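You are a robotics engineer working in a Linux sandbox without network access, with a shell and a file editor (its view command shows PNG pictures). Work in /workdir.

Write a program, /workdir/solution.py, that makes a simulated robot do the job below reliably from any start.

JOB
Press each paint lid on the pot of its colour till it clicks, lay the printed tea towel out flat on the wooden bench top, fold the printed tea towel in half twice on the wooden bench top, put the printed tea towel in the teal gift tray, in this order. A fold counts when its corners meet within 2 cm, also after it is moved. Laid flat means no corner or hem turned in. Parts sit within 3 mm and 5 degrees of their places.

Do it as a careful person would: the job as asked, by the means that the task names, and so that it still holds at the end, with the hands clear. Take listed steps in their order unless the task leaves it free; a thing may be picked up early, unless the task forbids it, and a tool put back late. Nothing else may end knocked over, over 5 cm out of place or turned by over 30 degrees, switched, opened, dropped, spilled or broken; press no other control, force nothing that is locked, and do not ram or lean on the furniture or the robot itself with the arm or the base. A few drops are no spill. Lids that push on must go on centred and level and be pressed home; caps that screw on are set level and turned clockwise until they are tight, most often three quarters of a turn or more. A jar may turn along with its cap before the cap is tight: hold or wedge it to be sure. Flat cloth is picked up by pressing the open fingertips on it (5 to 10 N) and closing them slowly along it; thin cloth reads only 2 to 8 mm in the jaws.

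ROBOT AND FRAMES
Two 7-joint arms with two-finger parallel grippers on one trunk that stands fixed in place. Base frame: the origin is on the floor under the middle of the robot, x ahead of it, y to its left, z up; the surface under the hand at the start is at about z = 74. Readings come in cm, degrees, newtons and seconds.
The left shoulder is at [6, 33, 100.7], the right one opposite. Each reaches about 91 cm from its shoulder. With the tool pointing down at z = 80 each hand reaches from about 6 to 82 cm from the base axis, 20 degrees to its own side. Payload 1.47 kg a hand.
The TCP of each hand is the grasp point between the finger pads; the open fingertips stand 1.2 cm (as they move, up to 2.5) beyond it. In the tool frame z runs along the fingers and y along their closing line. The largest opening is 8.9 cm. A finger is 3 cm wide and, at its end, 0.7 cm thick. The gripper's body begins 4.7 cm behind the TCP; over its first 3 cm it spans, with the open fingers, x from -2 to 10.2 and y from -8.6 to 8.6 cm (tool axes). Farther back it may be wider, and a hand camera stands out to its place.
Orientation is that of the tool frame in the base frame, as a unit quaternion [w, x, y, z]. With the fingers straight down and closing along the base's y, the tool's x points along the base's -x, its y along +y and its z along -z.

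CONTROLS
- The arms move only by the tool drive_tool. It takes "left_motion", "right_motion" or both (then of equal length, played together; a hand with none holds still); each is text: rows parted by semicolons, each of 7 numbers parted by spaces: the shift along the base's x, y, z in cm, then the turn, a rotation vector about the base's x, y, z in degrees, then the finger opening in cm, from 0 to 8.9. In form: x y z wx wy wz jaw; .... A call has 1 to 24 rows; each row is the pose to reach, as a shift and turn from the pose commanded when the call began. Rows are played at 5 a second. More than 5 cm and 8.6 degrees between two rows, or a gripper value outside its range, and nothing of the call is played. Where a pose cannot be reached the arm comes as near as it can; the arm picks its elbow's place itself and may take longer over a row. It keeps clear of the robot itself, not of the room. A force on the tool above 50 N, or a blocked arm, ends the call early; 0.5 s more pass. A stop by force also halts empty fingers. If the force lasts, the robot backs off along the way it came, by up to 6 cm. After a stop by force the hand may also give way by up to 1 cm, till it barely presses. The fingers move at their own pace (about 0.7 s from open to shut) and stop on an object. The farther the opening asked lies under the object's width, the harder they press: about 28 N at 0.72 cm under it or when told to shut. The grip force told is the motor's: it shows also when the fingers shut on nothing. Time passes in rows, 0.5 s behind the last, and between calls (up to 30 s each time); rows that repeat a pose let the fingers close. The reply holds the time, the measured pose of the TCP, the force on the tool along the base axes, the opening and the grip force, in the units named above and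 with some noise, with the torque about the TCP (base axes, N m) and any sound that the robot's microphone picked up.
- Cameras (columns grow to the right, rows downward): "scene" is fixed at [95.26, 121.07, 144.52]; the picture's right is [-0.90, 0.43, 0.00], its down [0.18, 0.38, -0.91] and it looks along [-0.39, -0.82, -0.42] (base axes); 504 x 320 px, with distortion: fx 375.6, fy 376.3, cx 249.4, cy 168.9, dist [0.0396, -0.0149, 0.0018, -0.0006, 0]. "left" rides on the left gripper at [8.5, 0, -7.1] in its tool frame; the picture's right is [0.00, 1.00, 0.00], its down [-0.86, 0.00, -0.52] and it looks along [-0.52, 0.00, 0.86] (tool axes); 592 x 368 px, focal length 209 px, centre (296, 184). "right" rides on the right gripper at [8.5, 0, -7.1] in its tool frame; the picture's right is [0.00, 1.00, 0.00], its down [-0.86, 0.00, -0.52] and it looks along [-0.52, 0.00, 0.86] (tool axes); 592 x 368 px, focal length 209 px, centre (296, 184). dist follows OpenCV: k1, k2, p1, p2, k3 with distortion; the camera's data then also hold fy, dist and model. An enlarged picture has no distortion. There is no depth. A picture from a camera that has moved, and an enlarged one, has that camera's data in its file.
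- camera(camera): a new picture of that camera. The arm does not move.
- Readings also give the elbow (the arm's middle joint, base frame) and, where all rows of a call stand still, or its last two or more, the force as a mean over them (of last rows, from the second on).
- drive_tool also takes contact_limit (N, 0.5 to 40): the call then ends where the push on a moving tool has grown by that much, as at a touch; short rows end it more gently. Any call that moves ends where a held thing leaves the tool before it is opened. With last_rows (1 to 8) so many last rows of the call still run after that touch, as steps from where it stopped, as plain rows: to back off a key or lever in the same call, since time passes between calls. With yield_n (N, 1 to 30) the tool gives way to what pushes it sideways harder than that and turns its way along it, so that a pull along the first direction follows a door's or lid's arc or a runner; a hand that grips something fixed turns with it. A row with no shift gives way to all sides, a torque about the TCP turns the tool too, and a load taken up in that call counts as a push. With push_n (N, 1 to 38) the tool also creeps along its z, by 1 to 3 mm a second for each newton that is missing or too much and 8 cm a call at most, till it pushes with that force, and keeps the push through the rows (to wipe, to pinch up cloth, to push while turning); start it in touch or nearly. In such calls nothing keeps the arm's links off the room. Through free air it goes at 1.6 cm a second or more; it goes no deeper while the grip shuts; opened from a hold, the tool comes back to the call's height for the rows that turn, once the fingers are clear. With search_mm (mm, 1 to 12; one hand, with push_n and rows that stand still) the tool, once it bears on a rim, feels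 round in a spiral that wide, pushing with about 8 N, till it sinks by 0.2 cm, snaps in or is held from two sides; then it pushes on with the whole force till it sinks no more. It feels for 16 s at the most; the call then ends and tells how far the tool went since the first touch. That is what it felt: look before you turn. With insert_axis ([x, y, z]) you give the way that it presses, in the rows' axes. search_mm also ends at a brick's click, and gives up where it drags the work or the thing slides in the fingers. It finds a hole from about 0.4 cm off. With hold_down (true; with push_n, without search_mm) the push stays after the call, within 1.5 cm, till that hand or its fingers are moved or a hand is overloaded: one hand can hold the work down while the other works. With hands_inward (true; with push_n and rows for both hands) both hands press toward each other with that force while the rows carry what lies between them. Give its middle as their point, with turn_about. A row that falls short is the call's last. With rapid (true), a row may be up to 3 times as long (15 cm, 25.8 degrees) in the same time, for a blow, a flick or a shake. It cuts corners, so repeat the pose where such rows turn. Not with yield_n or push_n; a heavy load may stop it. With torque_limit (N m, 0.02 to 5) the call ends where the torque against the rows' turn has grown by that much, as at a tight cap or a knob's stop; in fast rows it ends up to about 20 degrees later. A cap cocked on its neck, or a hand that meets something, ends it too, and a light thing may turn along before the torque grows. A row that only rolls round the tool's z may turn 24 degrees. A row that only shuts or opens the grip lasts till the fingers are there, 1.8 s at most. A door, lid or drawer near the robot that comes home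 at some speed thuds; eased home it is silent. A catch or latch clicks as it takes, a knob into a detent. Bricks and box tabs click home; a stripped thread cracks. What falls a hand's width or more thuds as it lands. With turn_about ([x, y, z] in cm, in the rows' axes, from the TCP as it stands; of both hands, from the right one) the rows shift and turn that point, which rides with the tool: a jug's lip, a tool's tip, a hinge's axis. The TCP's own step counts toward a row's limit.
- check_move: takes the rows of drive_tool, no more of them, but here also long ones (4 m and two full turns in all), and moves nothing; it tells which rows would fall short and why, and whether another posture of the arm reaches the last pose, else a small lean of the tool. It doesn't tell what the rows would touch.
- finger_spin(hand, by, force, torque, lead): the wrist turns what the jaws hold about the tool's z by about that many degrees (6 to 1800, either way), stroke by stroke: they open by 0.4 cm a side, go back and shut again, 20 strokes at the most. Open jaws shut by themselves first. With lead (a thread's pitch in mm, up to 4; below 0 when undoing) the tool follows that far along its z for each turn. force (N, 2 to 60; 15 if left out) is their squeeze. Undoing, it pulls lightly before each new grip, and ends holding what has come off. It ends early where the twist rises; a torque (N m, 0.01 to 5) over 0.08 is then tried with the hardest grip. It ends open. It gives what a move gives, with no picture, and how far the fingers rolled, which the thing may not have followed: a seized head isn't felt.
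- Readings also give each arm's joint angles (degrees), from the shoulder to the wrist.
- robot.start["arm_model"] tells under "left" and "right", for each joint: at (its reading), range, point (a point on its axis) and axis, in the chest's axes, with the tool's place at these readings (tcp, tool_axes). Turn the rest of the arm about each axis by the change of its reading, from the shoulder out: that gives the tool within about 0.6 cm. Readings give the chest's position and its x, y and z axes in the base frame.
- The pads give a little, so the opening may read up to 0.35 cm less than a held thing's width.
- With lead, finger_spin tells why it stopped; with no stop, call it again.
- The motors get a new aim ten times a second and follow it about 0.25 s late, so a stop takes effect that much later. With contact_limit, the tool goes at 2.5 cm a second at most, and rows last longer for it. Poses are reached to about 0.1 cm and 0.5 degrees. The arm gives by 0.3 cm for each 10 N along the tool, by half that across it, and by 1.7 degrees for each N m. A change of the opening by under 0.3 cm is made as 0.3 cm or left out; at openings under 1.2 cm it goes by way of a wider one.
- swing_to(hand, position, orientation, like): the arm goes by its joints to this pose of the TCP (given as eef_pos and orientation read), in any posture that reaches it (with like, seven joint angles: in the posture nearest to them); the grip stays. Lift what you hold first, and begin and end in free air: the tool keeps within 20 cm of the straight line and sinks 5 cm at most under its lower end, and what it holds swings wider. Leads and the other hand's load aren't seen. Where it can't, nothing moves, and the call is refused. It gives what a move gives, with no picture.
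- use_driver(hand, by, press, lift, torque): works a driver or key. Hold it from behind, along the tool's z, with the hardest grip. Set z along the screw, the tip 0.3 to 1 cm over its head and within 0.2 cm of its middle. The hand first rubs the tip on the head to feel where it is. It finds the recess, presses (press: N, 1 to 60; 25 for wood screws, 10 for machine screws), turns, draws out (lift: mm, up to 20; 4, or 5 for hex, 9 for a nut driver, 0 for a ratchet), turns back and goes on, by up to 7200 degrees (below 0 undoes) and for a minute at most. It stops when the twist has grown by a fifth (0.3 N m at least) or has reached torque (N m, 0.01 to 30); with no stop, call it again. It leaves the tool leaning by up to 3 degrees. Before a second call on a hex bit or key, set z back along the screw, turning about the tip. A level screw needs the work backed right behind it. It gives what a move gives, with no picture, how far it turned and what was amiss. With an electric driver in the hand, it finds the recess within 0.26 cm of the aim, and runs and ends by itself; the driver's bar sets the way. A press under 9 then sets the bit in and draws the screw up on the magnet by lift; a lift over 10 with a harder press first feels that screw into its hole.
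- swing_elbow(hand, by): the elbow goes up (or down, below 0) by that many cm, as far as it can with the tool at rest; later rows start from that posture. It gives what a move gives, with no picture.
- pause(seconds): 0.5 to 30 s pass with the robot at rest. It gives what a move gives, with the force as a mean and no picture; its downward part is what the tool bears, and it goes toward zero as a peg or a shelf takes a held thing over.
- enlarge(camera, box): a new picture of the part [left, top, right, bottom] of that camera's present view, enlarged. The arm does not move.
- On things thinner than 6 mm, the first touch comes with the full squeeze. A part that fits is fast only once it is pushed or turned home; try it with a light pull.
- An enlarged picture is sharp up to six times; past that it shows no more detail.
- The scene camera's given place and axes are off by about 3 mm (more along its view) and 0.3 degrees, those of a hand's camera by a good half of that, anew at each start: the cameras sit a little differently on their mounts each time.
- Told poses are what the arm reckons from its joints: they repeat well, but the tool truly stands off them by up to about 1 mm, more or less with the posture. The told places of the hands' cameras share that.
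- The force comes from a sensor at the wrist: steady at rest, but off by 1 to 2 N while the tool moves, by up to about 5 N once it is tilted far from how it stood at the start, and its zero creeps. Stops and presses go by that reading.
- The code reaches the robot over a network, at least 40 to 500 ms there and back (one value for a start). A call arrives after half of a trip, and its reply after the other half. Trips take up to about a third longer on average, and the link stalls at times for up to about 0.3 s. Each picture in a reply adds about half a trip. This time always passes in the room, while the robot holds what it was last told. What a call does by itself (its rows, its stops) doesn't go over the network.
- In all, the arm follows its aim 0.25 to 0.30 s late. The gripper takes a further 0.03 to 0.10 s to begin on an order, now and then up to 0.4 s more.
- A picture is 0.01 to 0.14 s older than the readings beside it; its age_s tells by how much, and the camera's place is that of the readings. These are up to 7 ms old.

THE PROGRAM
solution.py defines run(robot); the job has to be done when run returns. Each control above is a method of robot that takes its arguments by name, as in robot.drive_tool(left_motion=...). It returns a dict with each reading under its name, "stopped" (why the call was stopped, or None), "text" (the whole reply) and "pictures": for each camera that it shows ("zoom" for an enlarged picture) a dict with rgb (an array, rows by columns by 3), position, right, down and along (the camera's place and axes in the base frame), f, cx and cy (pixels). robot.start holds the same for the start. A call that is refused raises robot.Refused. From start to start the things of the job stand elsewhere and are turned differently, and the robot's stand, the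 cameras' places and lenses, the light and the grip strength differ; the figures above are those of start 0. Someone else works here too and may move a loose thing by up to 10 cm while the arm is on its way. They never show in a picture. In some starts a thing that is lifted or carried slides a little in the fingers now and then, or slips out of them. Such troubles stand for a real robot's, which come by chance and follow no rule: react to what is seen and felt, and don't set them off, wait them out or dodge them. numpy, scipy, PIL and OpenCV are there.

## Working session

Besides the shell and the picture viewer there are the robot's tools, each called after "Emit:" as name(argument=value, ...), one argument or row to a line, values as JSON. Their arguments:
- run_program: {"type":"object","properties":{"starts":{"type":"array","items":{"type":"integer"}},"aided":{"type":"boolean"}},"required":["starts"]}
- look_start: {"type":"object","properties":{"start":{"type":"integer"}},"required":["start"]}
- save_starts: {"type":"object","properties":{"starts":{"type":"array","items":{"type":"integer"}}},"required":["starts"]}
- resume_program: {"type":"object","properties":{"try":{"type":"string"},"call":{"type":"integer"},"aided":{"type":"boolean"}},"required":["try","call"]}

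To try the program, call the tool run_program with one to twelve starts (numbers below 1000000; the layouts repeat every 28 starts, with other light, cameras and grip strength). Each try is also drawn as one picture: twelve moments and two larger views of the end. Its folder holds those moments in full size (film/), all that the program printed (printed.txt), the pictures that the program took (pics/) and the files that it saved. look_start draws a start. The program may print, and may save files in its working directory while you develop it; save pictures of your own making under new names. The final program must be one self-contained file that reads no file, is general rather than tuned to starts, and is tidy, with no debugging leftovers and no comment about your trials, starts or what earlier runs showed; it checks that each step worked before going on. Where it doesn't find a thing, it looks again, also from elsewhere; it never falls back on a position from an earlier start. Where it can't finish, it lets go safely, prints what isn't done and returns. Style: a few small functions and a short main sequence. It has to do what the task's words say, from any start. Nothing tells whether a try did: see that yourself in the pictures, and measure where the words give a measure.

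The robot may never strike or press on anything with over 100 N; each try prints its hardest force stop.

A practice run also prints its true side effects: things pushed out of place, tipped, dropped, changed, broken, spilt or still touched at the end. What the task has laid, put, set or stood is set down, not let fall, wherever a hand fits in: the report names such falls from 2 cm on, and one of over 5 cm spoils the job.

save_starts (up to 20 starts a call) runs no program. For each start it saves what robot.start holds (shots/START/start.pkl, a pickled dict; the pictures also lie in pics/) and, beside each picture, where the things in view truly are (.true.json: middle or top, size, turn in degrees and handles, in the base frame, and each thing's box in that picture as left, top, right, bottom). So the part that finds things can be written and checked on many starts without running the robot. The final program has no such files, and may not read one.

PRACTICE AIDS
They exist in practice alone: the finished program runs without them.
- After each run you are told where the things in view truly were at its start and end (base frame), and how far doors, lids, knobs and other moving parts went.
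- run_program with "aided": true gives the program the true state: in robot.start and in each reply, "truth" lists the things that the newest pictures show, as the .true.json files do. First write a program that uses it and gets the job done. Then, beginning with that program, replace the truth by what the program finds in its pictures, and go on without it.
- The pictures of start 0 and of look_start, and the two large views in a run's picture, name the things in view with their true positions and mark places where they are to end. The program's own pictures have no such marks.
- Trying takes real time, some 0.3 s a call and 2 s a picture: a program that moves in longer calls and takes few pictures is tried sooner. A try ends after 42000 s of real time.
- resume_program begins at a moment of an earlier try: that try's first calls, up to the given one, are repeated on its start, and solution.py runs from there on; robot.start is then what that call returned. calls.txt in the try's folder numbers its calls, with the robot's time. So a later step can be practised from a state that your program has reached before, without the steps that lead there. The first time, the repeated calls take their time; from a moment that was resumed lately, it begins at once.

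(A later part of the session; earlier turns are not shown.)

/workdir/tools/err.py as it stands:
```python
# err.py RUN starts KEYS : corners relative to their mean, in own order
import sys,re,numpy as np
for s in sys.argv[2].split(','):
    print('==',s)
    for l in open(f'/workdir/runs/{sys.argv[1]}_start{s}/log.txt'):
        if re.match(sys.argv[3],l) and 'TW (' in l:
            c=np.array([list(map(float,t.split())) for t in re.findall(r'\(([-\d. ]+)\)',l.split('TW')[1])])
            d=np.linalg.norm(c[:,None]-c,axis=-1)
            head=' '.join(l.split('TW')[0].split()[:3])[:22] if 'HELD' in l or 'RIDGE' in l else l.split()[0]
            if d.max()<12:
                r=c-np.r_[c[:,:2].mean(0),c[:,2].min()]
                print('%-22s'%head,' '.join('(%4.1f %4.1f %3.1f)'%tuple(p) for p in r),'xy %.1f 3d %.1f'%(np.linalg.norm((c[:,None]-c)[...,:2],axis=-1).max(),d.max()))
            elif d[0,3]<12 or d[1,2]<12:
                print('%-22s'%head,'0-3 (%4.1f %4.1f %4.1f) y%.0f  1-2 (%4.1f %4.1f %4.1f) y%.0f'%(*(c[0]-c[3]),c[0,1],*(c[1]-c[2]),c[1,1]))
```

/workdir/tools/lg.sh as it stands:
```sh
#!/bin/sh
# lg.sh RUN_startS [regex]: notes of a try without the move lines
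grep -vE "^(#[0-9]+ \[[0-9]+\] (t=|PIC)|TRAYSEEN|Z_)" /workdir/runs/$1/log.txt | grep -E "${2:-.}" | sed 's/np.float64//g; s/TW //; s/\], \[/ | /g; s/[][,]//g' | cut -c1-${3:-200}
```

```bash
cd /workdir && for s in 97 108 86 102 99 107; do echo "== $s"; tools/lg.sh 022_start$s "VIEW_flat|TIP|EARS|SETBACK|NOTE" 150; done
```

```text
== 97
VIEW_flat 0 False None 0.22  (66.8 48.2 0.1) (59.8 46.1 0.1) (64.6 43.0 0.8) (65.5 47.3 1.3) xy 7.3 xyz 7.3 open 0.21 top 6.3
TIP 3.0 42.77  1.25 17.8 8.3 34.8 29.8 33.7 38.1 5.2 5.0
EARS 37.8 14.73 21.87  36.3 30.2 6.9 21.9 34.7 37.5 16.3 1.7
SETBACK the fingers did not get the corner 'flatten' 'take_ear'
VIEW_flat 0 False None 0.33  (44.0 -19.4 0.1) (58.3 -16.7 0.2) (53.5 16.6 0.2) (37.7 14.2 0.1) xy 37.2 xyz 37.2 open 0.32 top 5.1
TIP 3.0 37.86 (41.2 -14.4 (0.0)) (42.3 -1.9 (0.0)) 0.47 14.9 6.4 32.6 29.8 30.5 31.7 2.1 2.8
TIP 3.0 35.72 (51.5 4.7 (0.22)) 0.59 25.2 25.3 2.4 2.6 4.4 4.0 29.3 27.3
TIP 3.0 42.6 (43.0 3.1 (0.0)) (54.7 -20.3 (0.43)) 0.23 25.9 3.0 35.3 32.0 42.9 31.6 17.0 1.2
EARS 39.0 12.95 20.65 (39.0 13.7 (0.0) 3) 32.1 29.9 21.2 1.7 28.5 35.8 0.4 22.1
SETBACK the fingers did not get the corner 'flatten' 'take_ear'
VIEW_flat 0 False None 0.36  (43.3 -15.2 0.8) (57.2 -17.6 4.5) (38.9 13.3 0.2) (63.9 14.1 0.3) xy 35.9 xyz 36.2 open 0.35 top 4.5
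TIP 3.0 44.04 (34.2 -8.4 (0.31)) 0.39 16.9 4.0 28.8 34.8 32.8 35.8 14.6 0.4
EARS 35.4 7.06 25.1 (35.1 7.5 (0.0) 4) 39.8 36.7 25.8 0.8 30.3 36.1 0.3 25.6
NOTE U30.0/5.2/-0.12
VIEW_flat 1 False None 0.56 (29.4 2.1 (0.12)) (40.9 -2.6 0.1) (31.1 2.3 2.2) (71.0 -14.4 0.8) (72.9 16.6 0.1) xy 44.2 xyz 44.2 open 0.52 top 3.6
TIP 3.0 50.98 (36.6 -17.2 (0.14)) 0.31 17.6 2.4 32.8 45.0 44.7 44.6 20.9 2.0
EARS 31.4 10.24 29.54 (31.0 10.3 (0.0) 10) 41.2 46.5 29.9 2.0 24.8 45.1 0.2 30.6
NOTE U30.9/7.8/0.06
== 108
VIEW_flat 0 False None 0.35 (51.4 30.4 (0.8)) (67.9 40.7 0.1) (60.5 40.2 0.1) (64.6 36.1 0.8) (66.4 40.2 1.3) xy 7.4 xyz 7.4 open 0.21 top 6.3
TIP 3.0 51.1 (32.1 -1.8 (0.0)) 0.16 6.9 25.2 45.6 26.0 48.3 23.6 0.5 24.3
EARS 32.2 -12.86 34.87 (25.9 -20.3 (0.0) -77) 45.8 44.3 1.1 27.2 32.9 9.4 34.2 8.9
NOTE U33.3/-0.1/0.00
VIEW_flat 1 False None 0.91 (41.2 12.4 (0.0)) (41.1 -37.4 0.4) (72.4 -36.3 1.0) (68.2 10.1 0.4) (41.8 12.0 0.3) xy 57.2 xyz 57.2 open 0.88 top 2.3
TIP 3.0 41.15  0.2 26.0 3.4 30.4 35.0 12.6 34.9 6.7 9.6
TIP 3.0 44.1  0.28 29.4 36.4 24.5 7.7 18.7 0.4 23.1 30.6
EARS 47.4 0.55 12.83  12.7 0.7 14.5 28.7 1.7 14.3 5.0 26.1
SETBACK the fingers did not get the corner 'flatten' 'take_ear'
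VIEW_flat 0 False None 0.23  (48.1 -0.4 1.2) (62.0 5.1 0.1) (48.4 -4.4 0.9) (55.6 -24.2 1.0) xy 30.0 xyz 30.0 open 0.23 top 6.1
TIP 3.0 41.33 (55.0 -1.2 (0.0)) (41.0 -4.2 (0.3)) 0.44 24.1 37.3 19.9 6.1 16.4 1.7 21.0 33.5
TIP 3.0 52.11  0.24 19.8 1.5 37.3 44.8 31.8 43.6 11.2 0.4
EARS 46.6 8.73 13.25  41.9 46.7 8.7 0.9 36.2 48.1 17.1 14.6
SETBACK the fingers did not get the corner 'flatten' 'take_ear'
VIEW_flat 0 False None 0.43 (35.2 -26.0 (0.0)) (59.8 13.3 (0.1)) (35.4 -25.8 0.6) (56.8 -38.3 0.1) (60.6 -0.2 3.2) (61.6 10.7 0.5) xy 49.2 xyz 49.2 op
TIP 3.0 50.99 (30.8 -4.1 (0.55)) 0.24 35.0 44.9 24.3 2.1 10.7 1.4 26.9 45.9
EARS 31.2 -3.55 30.82 (31.1 -2.9 (0.0) -6) (36.5 -19.2 (0.0) -64) 30.9 1.3 35.8 40.8 0.3 32.3 16.7 43.6
SETBACK a hand fell short 'flatten' 'take_ear' 'take_corner' 'pinch' 'carry'
VIEW_flat 0 False None 0.52 (36.5 -18.7 (0.0)) (31.3 -3.4 0.1) (61.0 8.9 3.1) (36.9 -19.2 0.4) (63.7 -32.5 2.3) xy 43.5 xyz 43.6 open 0.5 top 5.0
TIP 3.0 47.85  0.2 19.1 1.9 29.9 46.1 44.7 46.2 21.7 3.1
== 86
VIEW_flat 0 False None 0.34 (51.0 24.6 (0.98)) (70.3 28.4 0.1) (63.1 30.4 0.1) (65.6 25.1 0.8) (68.6 28.4 1.2) xy 7.5 xyz 7.5 open 0.21 top 6.3
TIP 3.0 54.46 (26.8 -17.5 (0.0)) 0.19 4.9 24.9 47.0 29.0 50.6 25.5 0.3 25.3
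EARS 36.2 -13.15 25.54 (29.9 -34.3 (0.0) -47) 43.5 43.6 1.2 26.2 41.8 22.1 24.8 0.5
NOTE U30.7/10.3/-0.17
VIEW_flat 1 False 90.0 0.69 (28.0 -30.7 (0.0)) (76.2 -39.5 (0.0)) (28.2 -30.9 0.1) (41.2 -17.6 1.7) (72.2 -6.4 1.5) (75.6 -39.0 1.6) xy 50.4 xyz 50.4 
SETBACK stopped in row 1 (left hand): the held thing left the tool; the commanded pose is now the measured one 'flatten' 'pull_taut' 'carry'
VIEW_flat 0 False None 0.28  (54.3 -31.7 2.0) (47.1 -23.2 1.1) (51.6 -11.1 1.0) (51.4 -40.8 0.5) xy 29.7 xyz 29.7 open 0.28 top 4.6
TIP 3.0 54.13 (24.3 -29.8 (0.75)) 0.59 43.3 39.3 2.9 23.1 0.1 27.6 45.0 38.1
EARS 30.2 -15.38 31.3 (30.1 -15.0 (0.0) 4) 0.7 31.6 42.6 43.4 32.0 1.2 45.3 26.5
NOTE U33.3/7.0/-0.04
VIEW_flat 1 False 90.0 0.87 (25.0 -35.8 (0.0)) (34.6 -1.7 (0.0)) (74.4 -39.6 (0.0)) (74.0 -6.4 0.1) (74.5 -39.6 0.1) (24.9 -35.6 0.1) (34.7 -1.8 0.8) 
SETBACK a hand fell short 'flatten' 'take_edge' 'pinch' 'carry'
VIEW_flat 0 False 90.0 0.87 (25.0 -35.8 (0.0)) (34.6 -1.7 (0.0)) (74.5 -39.6 (0.0)) (74.0 -6.4 0.1) (74.5 -39.6 0.1) (24.9 -35.6 0.1) (34.7 -1.8 0.8) 
SETBACK a hand fell short 'flatten' 'take_edge' 'pinch' 'carry'
VIEW_flat 0 False 90.0 0.87 (25.0 -35.8 (0.0)) (34.6 -1.7 (0.0)) (74.4 -39.6 (0.0)) (74.0 -6.4 0.1) (74.5 -39.6 0.1) (24.9 -35.6 0.1) (34.7 -1.8 0.8) 
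SETBACK a hand fell short 'flatten' 'take_edge' 'pinch' 'carry'
== 102
VIEW_flat 0 False None 0.26  (79.5 23.2 0.1) (72.5 25.7 0.1) (74.6 20.3 0.8) (77.9 23.3 1.2) xy 7.4 xyz 7.4 open 0.21 top 6.3
TIP 3.0 48.88 (46.7 -13.2 (0.0)) 0.19 0.7 27.9 45.7 33.3 44.9 22.9 0.8 15.6
EARS 40.8 -20.41 32.0 (40.5 -20.4 (0.0) 6) 43.4 16.8 1.9 32.2 40.3 22.2 34.0 0.4
NOTE U30.9/4.4/0.11
VIEW_flat 1 True 90.0 1.05 (35.0 -36.4 (0.0)) (35.4 -0.8 (0.0)) (84.2 0.7 (0.0)) (84.8 -34.7 (0.0)) (36.5 -36.5 1.7) (36.3 -1.6 0.1) (83.7 -0.1 1.7) (
NOTE U30.9/9.3/0.01
VIEW_flat 2 False None 1.03 (36.5 -34.6 (0.0)) (84.8 2.3 (0.0)) (86.5 -32.8 (0.0)) (86.6 -32.9 0.4) (83.8 2.1 1.6) (36.4 -1.6 0.2) (37.1 -34.5 0.1) xy
TIP 3.0 54.48 (45.1 -41.4 (0.07)) (60.5 -40.0 (0.19)) 0.25 3.3 26.7 45.2 32.1 46.8 32.7 0.6 17.6
EARS 50.0 -12.88 20.75  44.5 36.9 1.2 21.3 44.4 21.4 21.4 0.6
SETBACK the fingers did not get the corner 'flatten' 'take_ear'
VIEW_flat 0 False None 0.37  (73.0 -50.8 0.1) (45.1 -33.7 0.1) (71.9 -4.8 1.1) (49.8 -12.3 0.1) xy 46.0 xyz 46.0 open 0.37 top 3.9
TIP 3.0 43.87 (47.6 -22.2 (0.0)) 0.19 9.4 21.9 38.4 25.8 34.1 25.1 0.3 15.4
EARS 42.4 -25.88 31.67 (42.1 -26.0 (0.0) 15) 39.5 43.1 1.2 31.9 30.7 17.9 33.1 0.2
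NOTE U33.3/12.8/0.21
VIEW_flat 1 True 90.0 1.06 (34.7 -36.4 (0.0)) (35.5 -1.2 (0.0)) (84.6 -35.1 (0.04)) (84.0 0.3 (0.6)) (35.8 -36.6 0.4) (36.2 -1.8 0.1) (83.0 -0.6 1.7) 
NOTE U30.9/6.5/-0.01
VIEW_flat 2 False None 1.03 (36.3 -34.2 (0.0)) (84.9 1.5 (0.0)) (86.6 -33.1 (0.04)) (86.0 -33.5 0.1) (83.9 1.1 1.6) (36.7 -1.6 0.1) (36.9 -34.3 0.1) x
TIP 3.0 54.54 (45.5 -40.6 (0.13)) (60.7 -40.0 (0.45)) 0.25 3.1 25.7 45.1 32.2 46.9 32.5 0.6 16.7
TIP 3.4 54.04 (45.0 -40.3 (0.0)) (60.6 -39.8 (0.32)) 0.25 3.1 25.6 44.7 32.6 46.6 31.9 0.9 16.3
EARS 50.8 -12.45 19.75 (44.3 -35.7 (0.0) -44) 43.9 38.1 2.0 20.1 44.1 23.6 20.2 0.6
SETBACK the fingers did not get the corner 'flatten' 'take_ear'
VIEW_flat 0 False None 0.38 (43.8 -35.3 (0.0)) (73.0 -50.6 0.1) (44.4 -35.2 0.1) (71.8 -5.1 0.5) (50.5 -12.1 0.1) xy 45.5 xyz 45.5 open 0.38 top 4.1
SETBACK a hand fell short 'flatten' 'take_diagonal' 'trail' 'carry'
== 99
VIEW_flat 0 False None 0.35 (58.3 48.2 (0.29)) (76.7 54.6 0.1) (69.4 55.4 0.1) (72.6 50.6 0.8) (75.1 54.3 1.3) xy 7.3 xyz 7.3 open 0.21 top 6.3
TIP 3.0 46.99  0.23 3.4 18.3 36.6 31.2 37.6 31.5 0.2 11.0
EARS 45.8 14.64 18.82  36.4 27.8 0.3 17.7 41.8 24.8 19.6 2.7
SETBACK the fingers did not get the corner 'flatten' 'take_ear'
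VIEW_flat 0 False None 0.29  (66.6 -21.6 0.1) (51.1 -9.7 0.5) (61.9 17.5 0.1) (47.4 12.5 0.1) xy 39.4 xyz 39.4 open 0.29 top 3.6
TIP 3.0 48.13  0.39 3.1 19.8 37.4 30.9 35.7 27.9 0.2 10.4
EARS 48.4 13.98 16.23  39.2 22.8 0.3 16.8 41.3 21.0 17.2 0.6
SETBACK the fingers did not get the corner 'flatten' 'take_ear'
VIEW_flat 0 False None 0.3  (64.2 -24.2 0.2) (54.9 -5.8 2.8) (65.0 17.4 0.1) (48.3 14.1 0.6) xy 41.6 xyz 41.6 open 0.3 top 3.8
TIP 3.0 48.17 (35.3 -6.3 (0.48)) 0.31 3.6 23.4 38.0 31.1 36.8 30.6 1.0 9.7
EARS 39.2 9.83 25.99  39.9 30.0 1.3 26.5 42.1 20.9 26.2 0.3
NOTE U28.5/6.7/-0.04
VIEW_flat 1 False 90.0 0.76 (30.3 -11.9 (0.0)) (79.8 -15.0 (0.0)) (36.5 16.1 (0.46)) (30.7 -12.2 0.6) (37.9 15.6 0.1) (76.8 15.4 1.5) (78.9 -15.1 1.6)
NOTE U26.3/9.3/0.01
VIEW_flat 2 False None 0.94 (31.0 -14.7 (0.0)) (80.9 -13.2 (0.0)) (80.6 -13.2 0.5) (75.3 19.7 0.7) (30.7 12.8 0.7) (30.9 -14.5 0.1) xy 56.3 xyz 56.3 o
TIP 3.0 58.6 (37.8 -22.9 (0.13)) 0.16 2.8 25.2 48.7 33.0 50.6 27.3 0.8 26.3
TIP 3.4 58.6 (37.7 -23.0 (0.26)) 0.16 2.8 25.2 48.7 33.0 50.6 27.3 0.8 26.3
TIP 3.8 58.6 (37.8 -23.1 (0.17)) 0.16 2.8 25.2 48.7 33.0 50.6 27.3 0.8 26.3
TIP 3.0 52.62 (32.5 2.1 (0.92)) 0.21 45.4 35.2 2.3 20.3 1.5 10.7 42.8 30.8
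EARS 37.4 10.89 28.35 (37.2 11.2 (0.0) 1) 2.7 28.3 41.7 41.8 29.6 1.6 40.7 26.6
SETBACK a hand fell short 'flatten' 'take_ear' 'take_corner' 'pinch' 'carry'
VIEW_flat 0 False None 0.51 (37.2 11.3 (0.0)) (69.5 21.7 0.4) (37.7 10.4 1.5) (60.3 -22.7 1.3) (40.9 -15.5 0.9) xy 46.9 xyz 46.9 open 0.51 top 3.8
== 107
VIEW_flat 0 False None 0.34 (60.3 44.7 (0.97)) (79.6 48.8 0.1) (72.4 50.7 0.1) (74.9 45.4 0.8) (77.9 48.8 1.3) xy 7.4 xyz 7.4 open 0.21 top 6.3
TIP 3.0 44.66 (56.0 -22.5 (0.0)) (48.7 4.3 (0.23)) 0.81 1.1 21.4 41.0 23.4 41.3 25.6 0.5 27.6
EARS 46.6 2.89 25.75  40.5 22.3 1.6 26.2 38.4 17.7 24.8 0.2
NOTE U29.7/4.2/-0.08
SETBACK a hand fell short 'flatten' 'overview' 'carry'
SETBACK a hand fell short 'flatten' 'overview' 'carry'
SETBACK a hand fell short 'flatten' 'overview' 'carry'
SETBACK a hand fell short 'flatten' 'overview' 'carry'
```

```bash
cd /workdir && python tools/err.py 022 85,88,91,104,109,111 "LAID|FOLDED|TAILS|END |DOWN|HUNG" ; which gcc cc g++ clang tcc; python -c "import numba" ; nproc; free -g | head -2; ls runs/022_start85 | head; cat runs/022_start85/$(ls runs/022_start85 | grep truth | tail -1) | python -c "
import json,sys
for t in json.load(sys.stdin):
    if 'towel' in t['name']: print(t)"; tail -3 runs/020*/log.txt | cut -c1-200; head -3 runs/020*/log.txt | cut -c1-200
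```

```text
== 85
DOWN                   0-3 ( 2.2  0.5  1.8) y-28  1-2 ( 2.0 -0.5  0.3) y6
LAID                   0-3 ( 0.7  0.3  1.8) y-28  1-2 ( 1.3 -0.4  0.1) y6
FOLDED                 0-3 ( 0.7  0.3  1.8) y-28  1-2 ( 1.3 -0.4  0.1) y6
TAILS                  0-3 ( 1.5 -1.7 -1.1) y-19  1-2 (-0.1  0.9 -0.5) y-15
DOWN                   (-0.1 -0.8 0.0) ( 0.7  0.5 0.9) ( 0.8 -0.3 1.4) (-1.4  0.7 0.5) xy 2.4 3d 2.6
LAID                   ( 0.4 -1.1 0.0) ( 0.3  0.9 0.7) ( 0.1 -0.2 1.4) (-0.9  0.4 0.4) xy 2.0 3d 2.1
FOLDED                 ( 0.4 -1.1 0.0) ( 0.3  0.9 0.7) ( 0.1 -0.2 1.4) (-0.9  0.4 0.4) xy 2.0 3d 2.1
HUNG                   ( 1.8 -1.1 0.1) (-1.0 -0.2 3.3) (-0.9  0.6 2.2) ( 0.0  0.7 0.0) xy 3.2 3d 4.3
DOWN                   (-0.9 -1.1 0.0) ( 1.4 -0.3 1.3) ( 0.6  0.8 1.3) (-1.2  0.5 1.0) xy 2.7 3d 2.8
== 88
DOWN                   0-3 (-2.6  0.7 -1.0) y-32  1-2 (-1.9  1.6 -2.0) y2
LAID                   0-3 (-0.5  0.7 -0.3) y-32  1-2 ( 0.1  1.2 -1.7) y2
FOLDED                 0-3 (-0.5  0.7 -0.3) y-32  1-2 ( 0.1  1.2 -1.7) y2
TAILS                  0-3 (-0.1 -0.3  0.5) y-21  1-2 (-0.2  1.0 -2.5) y-18
DOWN                   (-1.1 -0.3 0.2) ( 1.0  0.6 1.0) ( 1.2 -0.4 3.5) (-1.0  0.1 0.0) xy 2.3 3d 4.2
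LAID                   (-0.4 -0.4 0.2) ( 0.4  0.8 0.3) ( 0.2 -0.4 2.6) (-0.3  0.0 0.0) xy 1.4 3d 2.7
FOLDED                 (-0.4 -0.4 0.2) ( 0.4  0.8 0.3) ( 0.2 -0.4 2.6) (-0.3  0.0 0.0) xy 1.4 3d 2.7
HUNG                   (-0.3  0.0 0.5) ( 0.3  0.6 3.9) (-0.9 -1.4 4.0) ( 0.9  0.6 0.0) xy 2.7 3d 4.8
DOWN                   (-1.4 -0.1 0.4) ( 1.9  0.6 0.2) ( 1.2 -1.2 1.5) (-1.6  0.7 0.0) xy 3.5 3d 3.7
END                    (-1.4 -0.1 0.4) ( 1.9  0.6 0.2) ( 1.2 -1.2 1.6) (-1.6  0.7 0.0) xy 3.5 3d 3.7
== 91
DOWN                   0-3 (-3.2  0.9  0.0) y-45  1-2 (-2.2  0.6 -0.4) y-11
LAID                   0-3 (-2.3  0.6  0.0) y-45  1-2 ( 0.4  0.8  0.0) y-11
FOLDED                 0-3 (-2.3  0.6  0.0) y-45  1-2 ( 0.4  0.8  0.0) y-11
TAILS                  0-3 (-0.1 -0.7  0.1) y-33  1-2 ( 0.0  0.1 -2.8) y-32
DOWN                   (-1.2 -0.5 0.1) ( 1.1  0.1 0.6) ( 1.1  0.1 3.4) (-0.9  0.1 0.0) xy 2.4 3d 4.1
LAID                   (-0.7 -0.4 0.1) ( 1.3  0.3 0.3) (-0.3 -0.1 2.4) (-0.4  0.2 0.0) xy 2.1 3d 2.7
FOLDED                 (-0.7 -0.4 0.1) ( 1.3  0.3 0.3) (-0.3 -0.1 2.4) (-0.4  0.2 0.0) xy 2.1 3d 2.7
HUNG                   ( 0.3 -0.4 0.2) ( 0.2  0.3 2.4) (-1.2 -0.6 2.8) ( 0.7  0.7 0.0) xy 2.3 3d 3.6
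DOWN                   (-0.9 -0.3 0.2) ( 0.6  0.0 0.3) ( 1.2 -0.5 1.6) (-0.9  0.7 0.0) xy 2.5 3d 3.0
END                    (-0.9 -0.3 0.2) ( 0.6  0.0 0.3) ( 1.2 -0.5 1.6) (-0.9  0.7 0.0) xy 2.5 3d 3.0
== 104
DOWN                   0-3 ( 2.4  0.7  1.2) y-25  1-2 ( 2.5 -2.9  0.0) y7
LAID                   0-3 ( 0.1  0.5  0.2) y-25  1-2 ( 2.0 -2.8  0.1) y7
FOLDED                 0-3 ( 0.1  0.5  0.2) y-25  1-2 ( 2.0 -2.8  0.1) y7
TAILS                  0-3 ( 2.5 -2.6  0.0) y-16  1-2 ( 3.3  0.3 -0.9) y-12
DOWN                   ( 0.1 -1.7 0.1) ( 2.4  0.5 0.2) (-0.4 -0.3 0.2) (-2.2  1.4 0.0) xy 4.7 3d 4.7
LAID                   ( 0.1 -1.5 0.0) ( 2.4  0.2 0.1) (-0.4 -0.3 0.0) (-2.2  1.6 0.2) xy 4.8 3d 4.8
FOLDED                 ( 0.1 -1.5 0.0) ( 2.4  0.2 0.1) (-0.4 -0.3 0.0) (-2.2  1.6 0.2) xy 4.8 3d 4.8
HUNG                   ( 0.2 -1.2 2.1) (-0.5  0.1 4.4) ( 0.3 -0.6 2.4) ( 0.0  1.8 0.0) xy 3.0 3d 4.7
DOWN                   ( 0.2 -1.4 0.2) ( 1.7 -0.4 0.0) ( 0.0 -0.3 0.1) (-2.1  2.1 0.2) xy 4.5 3d 4.6
END                    ( 0.2 -1.4 0.2) ( 1.7 -0.4 0.0) ( 0.0 -0.3 0.1) (-2.1  2.1 0.2) xy 4.5 3d 4.6
== 109
DOWN                   0-3 ( 1.8  0.4  0.4) y15  1-2 ( 2.5 -0.9  0.4) y-20
LAID                   0-3 ( 0.2 -0.3  1.1) y15  1-2 ( 2.2 -0.3  0.3) y-20
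FOLDED                 0-3 ( 0.2 -0.3  1.1) y15  1-2 ( 2.2 -0.3  0.3) y-20
TAILS                  0-3 ( 0.2 -1.7  1.9) y-6  1-2 ( 1.2  1.0 -0.7) y-6
DOWN                   ( 0.6 -0.9 2.0) ( 0.2  0.5 0.0) (-0.9 -0.6 0.4) ( 0.2  0.9 0.3) xy 1.9 3d 2.5
LAID                   (-0.3 -0.9 1.8) ( 0.6  0.6 0.0) (-0.5 -0.6 0.5) ( 0.3  0.8 0.3) xy 1.8 3d 2.5
FOLDED                 (-0.3 -0.9 1.8) ( 0.6  0.6 0.0) (-0.5 -0.6 0.5) ( 0.3  0.8 0.3) xy 1.8 3d 2.5
== 111
DOWN                   0-3 ( 1.8 -0.5  1.1) y-30  1-2 ( 2.0  0.1  0.9) y6
LAID                   0-3 ( 1.1 -0.3  0.1) y-29  1-2 ( 0.3  0.1  0.3) y6
FOLDED                 0-3 ( 1.1 -0.3  0.1) y-29  1-2 ( 0.3  0.1  0.3) y6
TAILS                  0-3 ( 0.9 -1.5 -0.3) y-19  1-2 ( 0.0 -1.1  0.3) y-18
DOWN                   (-0.6 -0.2 0.0) ( 0.9 -1.1 1.7) ( 0.9 -0.1 1.4) (-1.4  1.6 1.2) xy 3.5 3d 3.6
LAID                   ( 0.3 -0.2 0.0) ( 0.3 -1.0 0.6) ( 0.0 -0.0 0.3) (-0.7  1.3 0.2) xy 2.5 3d 2.5
FOLDED                 ( 0.3 -0.2 0.0) ( 0.3 -1.0 0.6) ( 0.0 -0.0 0.3) (-0.7  1.3 0.2) xy 2.5 3d 2.5
HUNG                   ( 0.8  0.5 0.0) (-0.6 -1.6 3.8) (-0.1 -0.4 1.8) (-0.0  1.6 0.9) xy 3.3 3d 4.6
DOWN                   (-1.1  0.5 0.2) ( 1.6 -1.7 0.0) (-0.2 -0.3 0.3) (-0.4  1.5 0.2) xy 3.8 3d 3.8
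END                    (-1.1  0.5 0.2) ( 1.6 -1.7 0.0) (-0.2 -0.3 0.3) (-0.4  1.5 0.2) xy 3.8 3d 3.8
2
               total        used        free      shared  buff/cache   available
Mem:               3           0           3           0           0           3
calls.txt
film
film.png
log.txt
pics
printed.txt
solution.py
truth000.json
truth001.json
truth002.json
{'name': 'printed tea towel', 'centre': [43.8, 27.6, 75.2], 'corners': [[35.0, 39.7, 76.1], [35.1, 14.8, 74.5], [50.9, 15.9, 77.4], [49.9, 40.0, 77.5]], 'top_z': 78.8, 'own_corners': [[35.1, 14.8, 74.5], [37.4, 15.6, 75.8], [36.6, 16.7, 75.8], [34.8, 16.4, 75.5]], 'lies_open': 0.24}
{'name': 'towel tray', 'top': [44.8, 27.6, 74.4], 'size': [29.2, 21.7], 'yaw': -88.0}
#65 [1036] t=282.2  l n=12 [34.93, 30.35, 96.06, 270.0, 0.08, 0.24] F[0.3, 0.3, 0.0] w8.84 j7=91 | r n=12 [42.06, -15.65, 98.13, 180.11, 0.34, 0.34] F[0.0, 0.0, 0.1] w8.84 j7=-1 |   
#66 [1037] PIC 23 left [[27.4, 40.7, 74.5], [27.0, 40.3, 75.4], [27.8, 40.8, 75.5], [28.9, 38.8, 74.7]] 0.27 77.7
END TW (27.4 40.7 0.5) (27.0 40.3 1.4) (27.8 40.8 1.5) (28.9 38.8 0.7) xy 2.4 xyz 2.5 open 0.27 top 3.7
#1 [4] t=169.9  l n=1 [47.89, 24.92, 115.94, 179.89, 0.34, 0.23] F[-0.1, 0.4, -0.2] w8.87 j7=7 |   
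#2 [5] PIC 0 left [[74.7, -27.9, 75.5], [74.5, 6.6, 75.6], [26.7, 7.0, 75.1], [26.9, -27.1, 75.1]] 1.0 75.6
TRAYSEEN [34.93, 28.3] [29.65, 22.71] 87.61 [35.1, 28.4, 74.4] -92.0which: no gcc in (/usr/local/sbin:/usr/local/bin:/usr/sbin:/usr/bin:/sbin:/bin)
which: no cc in (/usr/local/sbin:/usr/local/bin:/usr/sbin:/usr/bin:/sbin:/bin)
which: no g++ in (/usr/local/sbin:/usr/local/bin:/usr/sbin:/usr/bin:/sbin:/bin)
which: no clang in (/usr/local/sbin:/usr/local/bin:/usr/sbin:/usr/bin:/sbin:/bin)
which: no tcc in (/usr/local/sbin:/usr/local/bin:/usr/sbin:/usr/bin:/sbin:/bin)
Traceback (most recent call last):
  File "<string>", line 1, in <module>
    import numba
ModuleNotFoundError: No module named 'numba'
```

```bash
cd /workdir && sed -n '/^def take_diagonal/,/^def fold_along/p' src_021/cloth.py; for d in runs/021_start*; do echo "== $d"; tools/lg.sh $(basename $d) "VIEW_flat|TIP|EARS|SETBACK|NOTE" 110; done
```

```text
def take_diagonal(bot, bench, scene):
    scene, end = (scene, scene.points().mean(0)) if len(grip_spots(bench, scene, "right")) else fetch(bot, bench)
    for _ in range(4):
        start, end = trail(bot, bench, scene, end)
        if take_tip(bot, bench, start, end):
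            return
        carry(bot, bench.post | over("right", end - (10, 0), 6), jaw={"left": OPEN})
        drop_end(bot, "right")
        scene = bench.overview()
    raise Setback("no two opposite corners found")


def take_ear(bot, bench):
    """Laid down by its diagonal the towel shows its other corners; the right hand changes to the one next to the left hand."""
    span, y, near = apart(bot), bench.lane - 3, max(bench.edge + 6, 29)
    carry(bot, abreast(vec(near + 22, y), 33, span, CROSSWISE))
    carry(bot, *(abreast(vec(near + x, y), z, span, CROSSWISE) for x, z in ((33, 32), (6, 7), (0, 4.5))), step=4)
    bot.play({"right": [[0, 0, rise, 0, 0, 0, 3.5] for rise in (0, 3, 7)]})
    hold = bot.pose("left")[:2]
    for depth in BITES:
        carry(bot, over("right", hold + (24, -19), 24, 90), jaw=OPEN)
        scene = bench.see("right", hold + (28, -12), 22)
        points = scene.points()
        ear = points[np.argmax(points @ toward(25) - 3 * (norm(points - hold) - SHORT).clip(0))]
        short = unit(hold - ear)
        log("EARS", ear, norm(hold - ear), [(np.round(c.xy, 1).tolist(), round(c.flaw, 2), round(heading(c.short) - heading(short))) for c in scene.corners(1)], DIST(bot.pose("left")), DIST(vec(*ear, TOP)))
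        if norm(ear - hold) < 21:
            break
        seen = [c for c in scene.corners() if norm(c.xy - ear) < 6 and c.short @ short > 0.6]
        if take_corner(bot, bench, "right", seen[0] if seen else Corner(ear, -right_of(short), short, 1), depth, 160):
            return
    raise Setback("the fingers did not get the corner")


def untwist(bot, bench):
    """Pulls the held edge taut. Returns the turn that it pulls the left hand to, and the span between the hands."""
    middle, span = vec(bench.edge + 14, bench.lane + 2), np.clip(apart(bot), 19, 26)
    carry(bot, abreast(middle, 27, span, CROSSWISE))
    slack, twist = bot.force("left")[1], bot.state["left_ft_torque"][2]
    while span < SPAN + 1 and slack - bot.force("left")[1] < 4:
        span += 2.5 if span < 27 else 1.2
        carry(bot, abreast(middle, 27, span, CROSSWISE))
    log("NOTE U%.1f/%.1f/%.2f" % (span, slack - bot.force("left")[1], bot.state["left_ft_torque"][2] - twist))
    bot.look("scene"); log("TAUT", TW())
    return FACING | {"left": 270 if bot.state["left_ft_torque"][2] > twist else 90}, min(span, SPAN)


def take_edge(bot, bench, scene, inset):
    """Lifts the near edge, that far from its two corners."""
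    across = scene.axis(Y)
    ends = {h: scene.corner(-right_of(across), SIDE[h] * across) for h in HANDS}

    def bites(depth):
        way = right_of(across)
        return {h: Bite(ends[h] - SIDE[h] * across * inset + way * depth, -way, FACING[h] + heading(way)) for h in HANDS}

    def above(depth, height):
        return {h: level_reach(h, pose(b.xy, TOP + height, b.yaw)) for h, b in bites(depth).items()}

    for depth in BITES:
        carry(bot, above(depth, 10), jaw=OPEN)
        ends, across = bench.corners_below(ends, -1, across)
        log("ENDS", depth, *ends.values(), TW())
        if across @ Y < 0.85 or norm(ends["left"] - ends["right"]) < 24:
            raise Setback("the edge is out of shape")
        held = pinch(bot, bench, bites(depth), depth + GAP, LAYER)
        zoom(bot, ["left"], "edge")
        log("HELD", held, *[bot.width(h) for h in HANDS], TW())
        if held:
            return
        carry(bot, above(depth - 0.6, 1.5), above(depth - 0.6, 0.4), step=1.5)
        release(bot, -right_of(across))
    raise Setback("the fingers did not get the whole edge")


def lay_edge(bot, middle, height, span, yaws, across, reach=level_reach):
    """Brings the held edge down there, moving away from the robot, and lets it go."""
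    out = right_of(across)
    goal = abreast(middle - out * HEM, height + 0.25, span, yaws, across, reach)
    carry(bot, *({h: p + vec(*(-back * out), rise, 0, 0, 0) for h, p in goal.items()} for back, rise in ((2, 3), (0, 1.2), (0, 0.4), (0, 0))), step=2.5)
    release(bot, out)


def comb_out(bot, bench, yaws, span):
    """Hangs the towel in front of the bench and draws it up over the edge, away from the robot."""
    start, end = vec(bench.edge - 5, bench.lane), vec(max(bench.edge + 4.5, 27) + LONG, bench.lane)
    end[1] += np.clip(2 * (norm(end + (-HEM, SPAN / 2) - SHOULDER["left"][:2]) - 81.5), 0, 8)
    carry(bot, abreast(start + (15, 2), 30, span - 1, {h: (bot.pose(h)[3] + yaws[h]) / 2 for h in HANDS}), abreast(start, LONG + 2, span, yaws))
    bot.look("scene"); log("HANG", TW())
    carry(bot, *(abreast(xy, z, span, yaws) for xy, z in ((start, LONG - 10), (start + (31, 0), 7), (end - (8, 0), 4))), step=3.8)
    lay_edge(bot, end, 0.6, span, yaws, Y, lambda h, p: reachable(h, p, 63.2))


def flatten(bot, bench):
    for turn in range(8):
        scene = bench.overview()
        near = [c for c in scene.corners(0.6) if c.long[0] > 0.85 and abs(c.xy[1] - bench.lane + c.short[1] * SHORT / 2) < 10
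                and bench.has_room(Bite(c.xy + c.short * LOOSE_INSET, -c.long, 0), GAP + 0.3)]
        log("VIEW_flat", turn, scene.lies_flat(), len(near), scene.cloth.sum() * 0.04 / 1680, [(np.round(c.xy, 1).tolist(), round(c.flaw, 2)) for c in scene.corners(1)], TW())
        if turn and scene.lies_flat() or turn > 3 and len(near) == 2 and scene.area() > LONG * SHORT:
            return scene
        if len(near) == 2:
            take_edge(bot, bench, scene, LOOSE_INSET)
            comb_out(bot, bench, FACING, SHORT - 2 * LOOSE_INSET)
        else:
            take_diagonal(bot, bench, scene)
            take_ear(bot, bench)
            comb_out(bot, bench, *untwist(bot, bench))
    raise Setback("the towel does not lie flat")


def fold_along(bot, bench, scene):
== runs/021_start23
VIEW_flat 0 False 0 0.23 (60.4 45.1 (0.83)) (79.6 48.8 0.1) (72.4 50.7 0.1) (74.9 45.4 0.8) (77.9 48.8 1.3) xy
TIP 3.0 51.8 (35.2 -13.9 (0.39)) 0.23 2.2 21.9 39.6 31.6 37.7 29.0 0.6 11.3
EARS 55.29 13.4 18.2 (65.8 -16.5 (0.36) 20) 34.3 41.3 1.2 8.8 39.7 31.7 19.1 11.5
SETBACK the fingers did not get the corner 'flatten' 'take_ear'
VIEW_flat 0 False 0 0.46 (33.4 17.6 (0.41)) (35.5 -21.0 0.1) (65.8 -16.5 0.9) (33.7 17.0 0.1) (44.7 9.8 0.7) x
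TIP 3.0 54.71  0.2 43.2 36.2 2.7 21.4 0.1 11.9 40.6 30.9
EARS 67.09 4.99 31.44 (67.3 5.5 (0.0) -6) 0.2 32.1 36.6 43.6 32.0 0.4 40.3 23.4
NOTE U33.3/3.6/-0.01
VIEW_flat 1 False 2 0.99 (34.7 -18.0 (0.0)) (38.1 17.6 (0.0)) (83.8 -19.2 (0.5)) (84.1 14.1 1.8) (83.7 -19.8 0
VIEW_flat 2 True 2 1.05 (35.0 -18.8 (0.0)) (34.4 16.3 (0.0)) (84.3 15.6 (0.0)) (84.2 -19.5 (0.04)) (35.1 15.7 
== runs/021_start30
VIEW_flat 0 False 0 0.35 (51.3 25.0 (0.92)) (70.3 28.4 0.1) (63.1 30.4 0.1) (65.6 25.1 0.8) (68.6 28.4 1.2) xy
TIP 3.0 47.13  0.21 2.6 23.1 44.6 34.6 43.4 30.5 0.6 12.1
EARS 56.85 -18.09 30.69 (57.6 -18.3 (0.0) -5) 39.3 38.7 0.9 30.8 37.6 22.0 30.2 1.8
NOTE U33.3/8.7/-0.04
VIEW_flat 1 True 2 1.02 (25.9 -41.1 (0.0)) (26.5 -6.0 (0.0)) (76.0 -40.4 (0.0)) (75.1 -5.9 (0.41)) (26.8 -41.3
== runs/021_start41
VIEW_flat 0 False 0 0.23  (66.8 48.2 0.1) (59.8 46.1 0.1) (64.6 43.0 0.8) (65.5 47.3 1.3) xy 7.3 xyz 7.3 open 
TIP 3.0 45.74 (39.9 -20.2 (0.0)) (56.0 -18.0 (0.14)) 0.16 6.2 22.6 38.4 27.5 45.6 21.2 10.4 22.9
EARS 50.02 7.42 22.33  42.5 43.8 10.6 10.1 42.7 25.9 14.7 13.7
EARS 51.82 3.22 25.67  42.5 43.8 10.4 10.1 40.5 21.4 18.7 17.5
EARS 53.22 -1.18 29.12 (58.8 -17.5 (0.85) -309) 42.5 43.9 10.3 10.1 38.5 17.0 22.4 21.5
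NOTE U33.3/2.6/0.03
VIEW_flat 1 False 0 0.8  (37.8 -21.2 0.1) (68.1 -17.8 0.1) (70.4 13.7 0.1) (57.9 24.0 0.1) xy 49.5 xyz 49.5 op
TIP 3.0 52.0 (35.7 -14.8 (0.0)) 0.24 1.9 17.5 41.0 31.7 39.7 33.4 0.2 10.9
EARS 51.96 -2.82 29.71  37.8 43.4 0.6 7.2 32.7 15.2 29.7 24.5
NOTE U32.1/6.5/0.00
VIEW_flat 2 False 0 0.84 (42.0 17.2 (0.0)) (40.6 -31.8 0.2) (63.3 -24.9 0.1) (75.1 14.4 1.5) (42.0 16.8 0.1) x
TIP 3.0 44.48 (33.9 -9.4 (0.84)) 0.84 8.3 22.2 33.5 23.7 31.5 20.8 2.1 13.0
EARS 55.44 -10.01 34.62 (58.9 -17.9 (0.78) -297) 30.3 42.0 2.0 23.3 22.0 8.1 34.9 12.4
NOTE U33.3/-0.1/-0.01
VIEW_flat 3 False 0 0.85  (40.8 -25.8 0.4) (75.4 -23.9 1.4) (75.3 14.7 1.3) (46.9 18.5 0.1) xy 53.2 xyz 53.2 o
TIP 3.0 41.24  0.24 21.1 3.3 26.7 35.4 21.3 37.5 12.9 4.2
TIP 3.0 47.67 (47.5 1.5 (0.22)) 0.88 31.4 35.8 24.6 3.5 24.7 0.5 28.2 32.4
EARS 54.23 2.09 27.42  27.6 0.6 42.6 31.1 0.2 27.3 20.9 30.8
== runs/021_start43
VIEW_flat 0 False 0 0.22 (58.6 47.0 (0.24)) (76.7 54.6 0.1) (69.4 55.4 0.1) (72.6 50.6 0.8) (75.1 54.3 1.3) xy
TIP 3.0 51.11 (32.1 -10.1 (0.0)) 0.2 0.9 21.5 39.9 27.1 39.4 23.6 0.7 16.2
EARS 60.39 5.85 29.47  37.4 18.6 1.0 29.5 42.1 21.6 30.4 0.9
NOTE U33.3/10.1/-0.17
VIEW_flat 1 True 2 1.03 (28.4 -16.7 (0.0)) (30.6 18.2 (0.0)) (78.7 -17.7 (0.0)) (79.0 16.6 (0.37)) (28.8 -16.4
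== runs/021_start52
VIEW_flat 0 False 0 0.36 (51.5 29.8 (0.54)) (67.9 40.7 0.1) (60.5 40.2 0.1) (64.6 36.1 0.8) (66.4 40.2 1.3) xy
TIP 3.0 46.57 (49.7 -23.6 (0.22)) 0.36 3.4 19.9 39.9 34.3 40.4 31.9 2.7 18.4
EARS 54.68 -5.27 27.63 (55.2 -5.6 (0.0) -11) 40.3 33.8 1.9 27.9 43.3 20.3 27.0 0.3
NOTE U32.1/5.4/0.04
VIEW_flat 1 False 1 0.76 (28.5 -18.2 (0.0)) (35.6 5.6 (0.97)) (28.9 -18.1 0.2) (38.2 2.9 0.1) (76.3 7.2 1.4) (
TIP 3.0 50.63  0.15 4.4 27.9 41.3 38.0 42.1 20.2 5.9 7.3
EARS 43.38 5.32 14.45  38.7 18.9 4.1 14.1 40.9 13.3 12.5 2.7
SETBACK the fingers did not get the corner 'flatten' 'take_ear'
VIEW_flat 0 False 0 0.3  (26.3 -31.8 0.1) (42.5 -7.0 3.3) (31.9 10.7 0.4) (41.9 3.1 0.2) xy 42.9 xyz 42.9 open
TIP 3.0 42.33 (44.0 1.2 (0.0)) 0.24 4.6 21.8 41.8 23.4 40.7 26.9 1.1 21.1
EARS 53.42 -6.2 26.93  34.4 25.4 1.5 26.0 36.0 11.3 28.7 3.7
NOTE U28.2/10.1/-0.18
VIEW_flat 1 False 2 1.03 (24.2 -28.8 (0.0)) (26.1 6.0 (0.0)) (75.3 4.6 (0.11)) (24.6 -28.8 0.1) (26.4 5.9 0.1)
VIEW_flat 2 True 2 1.06 (26.7 -27.7 (0.0)) (26.4 7.6 (0.0)) (76.2 -28.0 (0.0)) (76.0 6.9 (0.0)) (75.1 -27.9 1.
== runs/021_start55
VIEW_flat 0 False 0 0.31 (62.7 33.4 (0.25)) (80.6 41.1 0.1) (73.2 41.5 0.1) (76.7 36.9 0.8) (79.0 40.7 1.2) xy
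TIP 3.0 51.79 (37.7 -16.7 (0.0)) 0.22 2.7 22.0 41.8 28.7 39.5 26.8 0.3 15.7
EARS 58.44 -2.39 21.26  35.5 21.6 1.1 26.4 37.6 16.5 22.7 9.9
NOTE U22.4/10.2/-0.15
VIEW_flat 1 False 0 0.72 (35.7 -9.3 (0.0)) (84.8 -0.2 (0.77)) (39.0 -24.6 0.7) (36.1 -9.4 0.1) (84.7 -0.3 0.3)
TIP 3.0 43.67 (49.5 -6.3 (0.0)) (66.0 -7.1 (0.0)) (48.0 -16.7 (0.87)) 0.37 6.7 18.9 39.8 32.1 37.2 30.6 1.0 13
EARS 61.33 -1.82 23.81 (61.5 -1.5 (0.0) -2) 30.3 26.5 1.6 24.2 36.1 23.7 22.7 0.2
NOTE U28.6/6.5/0.12
VIEW_flat 2 False 2 0.85 (35.3 -26.5 (0.0)) (43.8 7.4 (0.0)) (85.0 -27.9 (0.0)) (35.9 -26.9 0.1) (44.2 7.2 0.1
VIEW_flat 3 True 2 1.05 (34.5 6.7 (0.0)) (37.0 -28.9 (0.0)) (82.1 10.4 (0.08)) (86.3 -24.6 (0.42)) (85.3 -24.8
== runs/021_start57
VIEW_flat 0 False 0 0.22 (65.7 33.6 (0.92)) (81.7 43.6 0.1) (74.3 42.7 0.1) (78.6 38.8 0.8) (80.2 42.9 1.3) xy
TIP 3.0 52.11 (40.1 -5.9 (0.0)) 0.2 4.0 25.0 45.2 31.4 47.9 26.8 0.5 15.5
EARS 63.27 -3.86 27.19 (44.4 5.0 (0.04) -166) (53.8 5.4 (0.87) -221) 44.6 29.9 1.1 28.1 42.4 20.4 28.2 0.7
NOTE U28.5/5.8/-0.12
VIEW_flat 1 True 2 1.03 (35.0 5.4 (0.0)) (35.1 -30.1 (0.0)) (84.6 -28.1 (0.0)) (36.1 -30.2 0.4) (35.7 4.9 0.1)
== runs/021_start60
VIEW_flat 0 False 0 0.34 (55.9 28.3 (0.44)) (72.5 37.9 0.1) (65.1 37.4 0.1) (69.1 33.1 0.7) (71.0 37.3 1.3) xy
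TIP 3.0 44.9 (43.6 -7.6 (0.0)) 0.36 11.4 18.8 40.8 24.8 40.9 35.5 0.6 23.9
EARS 56.61 -12.09 26.77 (57.3 -11.5 (0.68) -258) 41.4 41.2 1.6 27.4 31.6 23.2 28.3 2.7
NOTE U29.2/5.3/-0.12
VIEW_flat 1 True 2 1.04 (28.8 -30.6 (0.0)) (31.4 4.4 (0.0)) (78.9 -32.1 (0.0)) (80.9 2.2 (0.08)) (29.1 -31.3 0
== runs/021_start63
VIEW_flat 0 False 0 0.23  (73.3 24.9 0.1) (66.0 23.2 0.1) (70.7 19.8 0.8) (71.8 24.1 1.3) xy 7.5 xyz 7.5 open 
TIP 3.0 55.63 (29.0 -30.7 (0.0)) 0.2 3.3 27.6 45.7 42.4 43.7 30.3 0.6 21.6
EARS 57.22 -14.87 24.71 (57.5 -14.7 (0.0) -4) 37.7 21.6 1.7 25.3 39.7 15.0 23.5 0.4
NOTE U30.7/5.7/0.13
VIEW_flat 1 False 1 0.88 (29.1 -36.3 (0.0)) (36.3 -3.0 (0.0)) (79.2 -37.9 (0.0)) (29.6 -36.7 0.1) (36.6 -3.8 0
TIP 3.0 54.91  0.15 2.5 22.5 46.0 36.9 46.1 28.0 0.6 10.0
EARS 57.83 -17.01 25.94  44.4 27.4 1.7 26.5 45.1 18.4 27.2 0.6
EARS 57.63 -17.21 25.81  44.1 27.2 1.7 26.3 44.4 17.8 27.1 0.3
NOTE U31.8/5.0/-0.09
VIEW_flat 2 False 2 0.81 (30.4 -38.3 (0.0)) (80.4 -39.0 (0.0)) (35.6 -10.6 (0.24)) (30.9 -38.4 0.3) (36.5 -18.
SETBACK stopped in row 4 (right hand): the held thing left the tool; the commanded pose is now the measured on
VIEW_flat 0 False 0 0.41  (58.7 -11.5 0.1) (68.3 -9.2 0.1) (24.4 -6.9 -0.1) (21.2 -0.7 -8.8) xy 47.9 xyz 48.7 
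TIP 3.0 43.24 (42.1 -28.6 (0.28)) 0.35 36.7 36.6 7.5 15.9 0.6 12.7 33.9 36.9
EARS 50.67 -16.13 17.67  1.1 13.5 31.1 33.2 17.8 5.0 32.0 32.8
SETBACK the fingers did not get the corner 'flatten' 'take_ear'
== runs/021_start74
VIEW_flat 0 False 0 0.33  (79.5 23.3 0.1) (72.5 25.7 0.1) (74.6 20.3 0.8) (77.9 23.4 1.2) xy 7.4 xyz 7.4 open 
TIP 3.0 38.71 (62.1 -16.2 (0.0)) (52.9 -38.5 (0.49)) 0.48 2.2 4.0 37.3 27.4 34.0 38.4 11.2 14.6
TIP 3.0 47.0  1.12 39.1 39.2 14.4 12.7 2.3 0.3 37.8 29.6
EARS 45.63 -8.4 8.1  6.3 0.8 38.8 30.5 6.2 8.6 39.5 31.7
SETBACK the fingers did not get the corner 'flatten' 'take_ear'
VIEW_flat 0 False 0 0.37 (44.2 -2.5 (0.87)) (41.9 -4.8 0.1) (39.5 -6.9 0.2) (50.6 -47.6 0.1) (48.1 -39.9 2.2) 
TIP 3.0 38.22  0.32 34.4 35.3 11.5 6.0 1.0 0.9 32.0 29.6
TIP 3.0 49.52 (46.0 -45.2 (0.17)) (62.5 -42.7 (0.47)) 0.24 1.8 16.3 42.2 30.7 40.7 28.7 0.6 20.3
EARS 54.04 -9.88 16.0  40.1 26.2 2.2 9.9 44.8 25.4 14.9 8.9
SETBACK the fingers did not get the corner 'flatten' 'take_ear'
== runs/021_start76
VIEW_flat 0 False 0 0.23 (50.2 26.6 (0.74)) (67.8 36.0 0.1) (60.4 36.1 0.1) (64.1 31.7 0.8) (66.2 35.6 1.3) xy
TIP 3.0 51.23 (28.6 -12.3 (0.0)) 0.17 3.4 20.5 41.6 40.6 43.9 28.0 0.3 33.7
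EARS 57.25 -2.52 29.85 (57.6 -2.6 (0.0) -10) 41.4 41.3 1.4 30.2 43.4 20.9 31.5 0.4
NOTE U32.1/9.2/-0.24
VIEW_flat 1 True 2 1.05 (25.5 -26.4 (0.0)) (25.7 9.1 (0.0)) (75.6 -25.4 (0.0)) (75.2 9.2 (0.17)) (26.2 -26.1 0
== runs/021_start81
VIEW_flat 0 False 0 0.3  (81.1 53.1 0.1) (73.6 52.7 0.1) (77.7 48.5 0.8) (79.5 52.5 1.3) xy 7.5 xyz 7.5 open 0
TIP 3.0 53.93 (36.1 0.6 (0.06)) 0.2 2.2 23.2 45.5 30.4 47.4 25.3 0.1 20.6
EARS 64.63 5.63 29.45 (66.2 4.9 (0.08) -8) 45.8 22.1 1.6 30.0 45.0 16.7 31.4 2.0
NOTE U32.1/5.1/-0.09
VIEW_flat 1 True 2 1.06 (33.0 -17.8 (0.0)) (34.1 17.9 (0.0)) (83.3 -18.1 (0.0)) (84.2 17.1 (0.0)) (33.6 -18.1 
```

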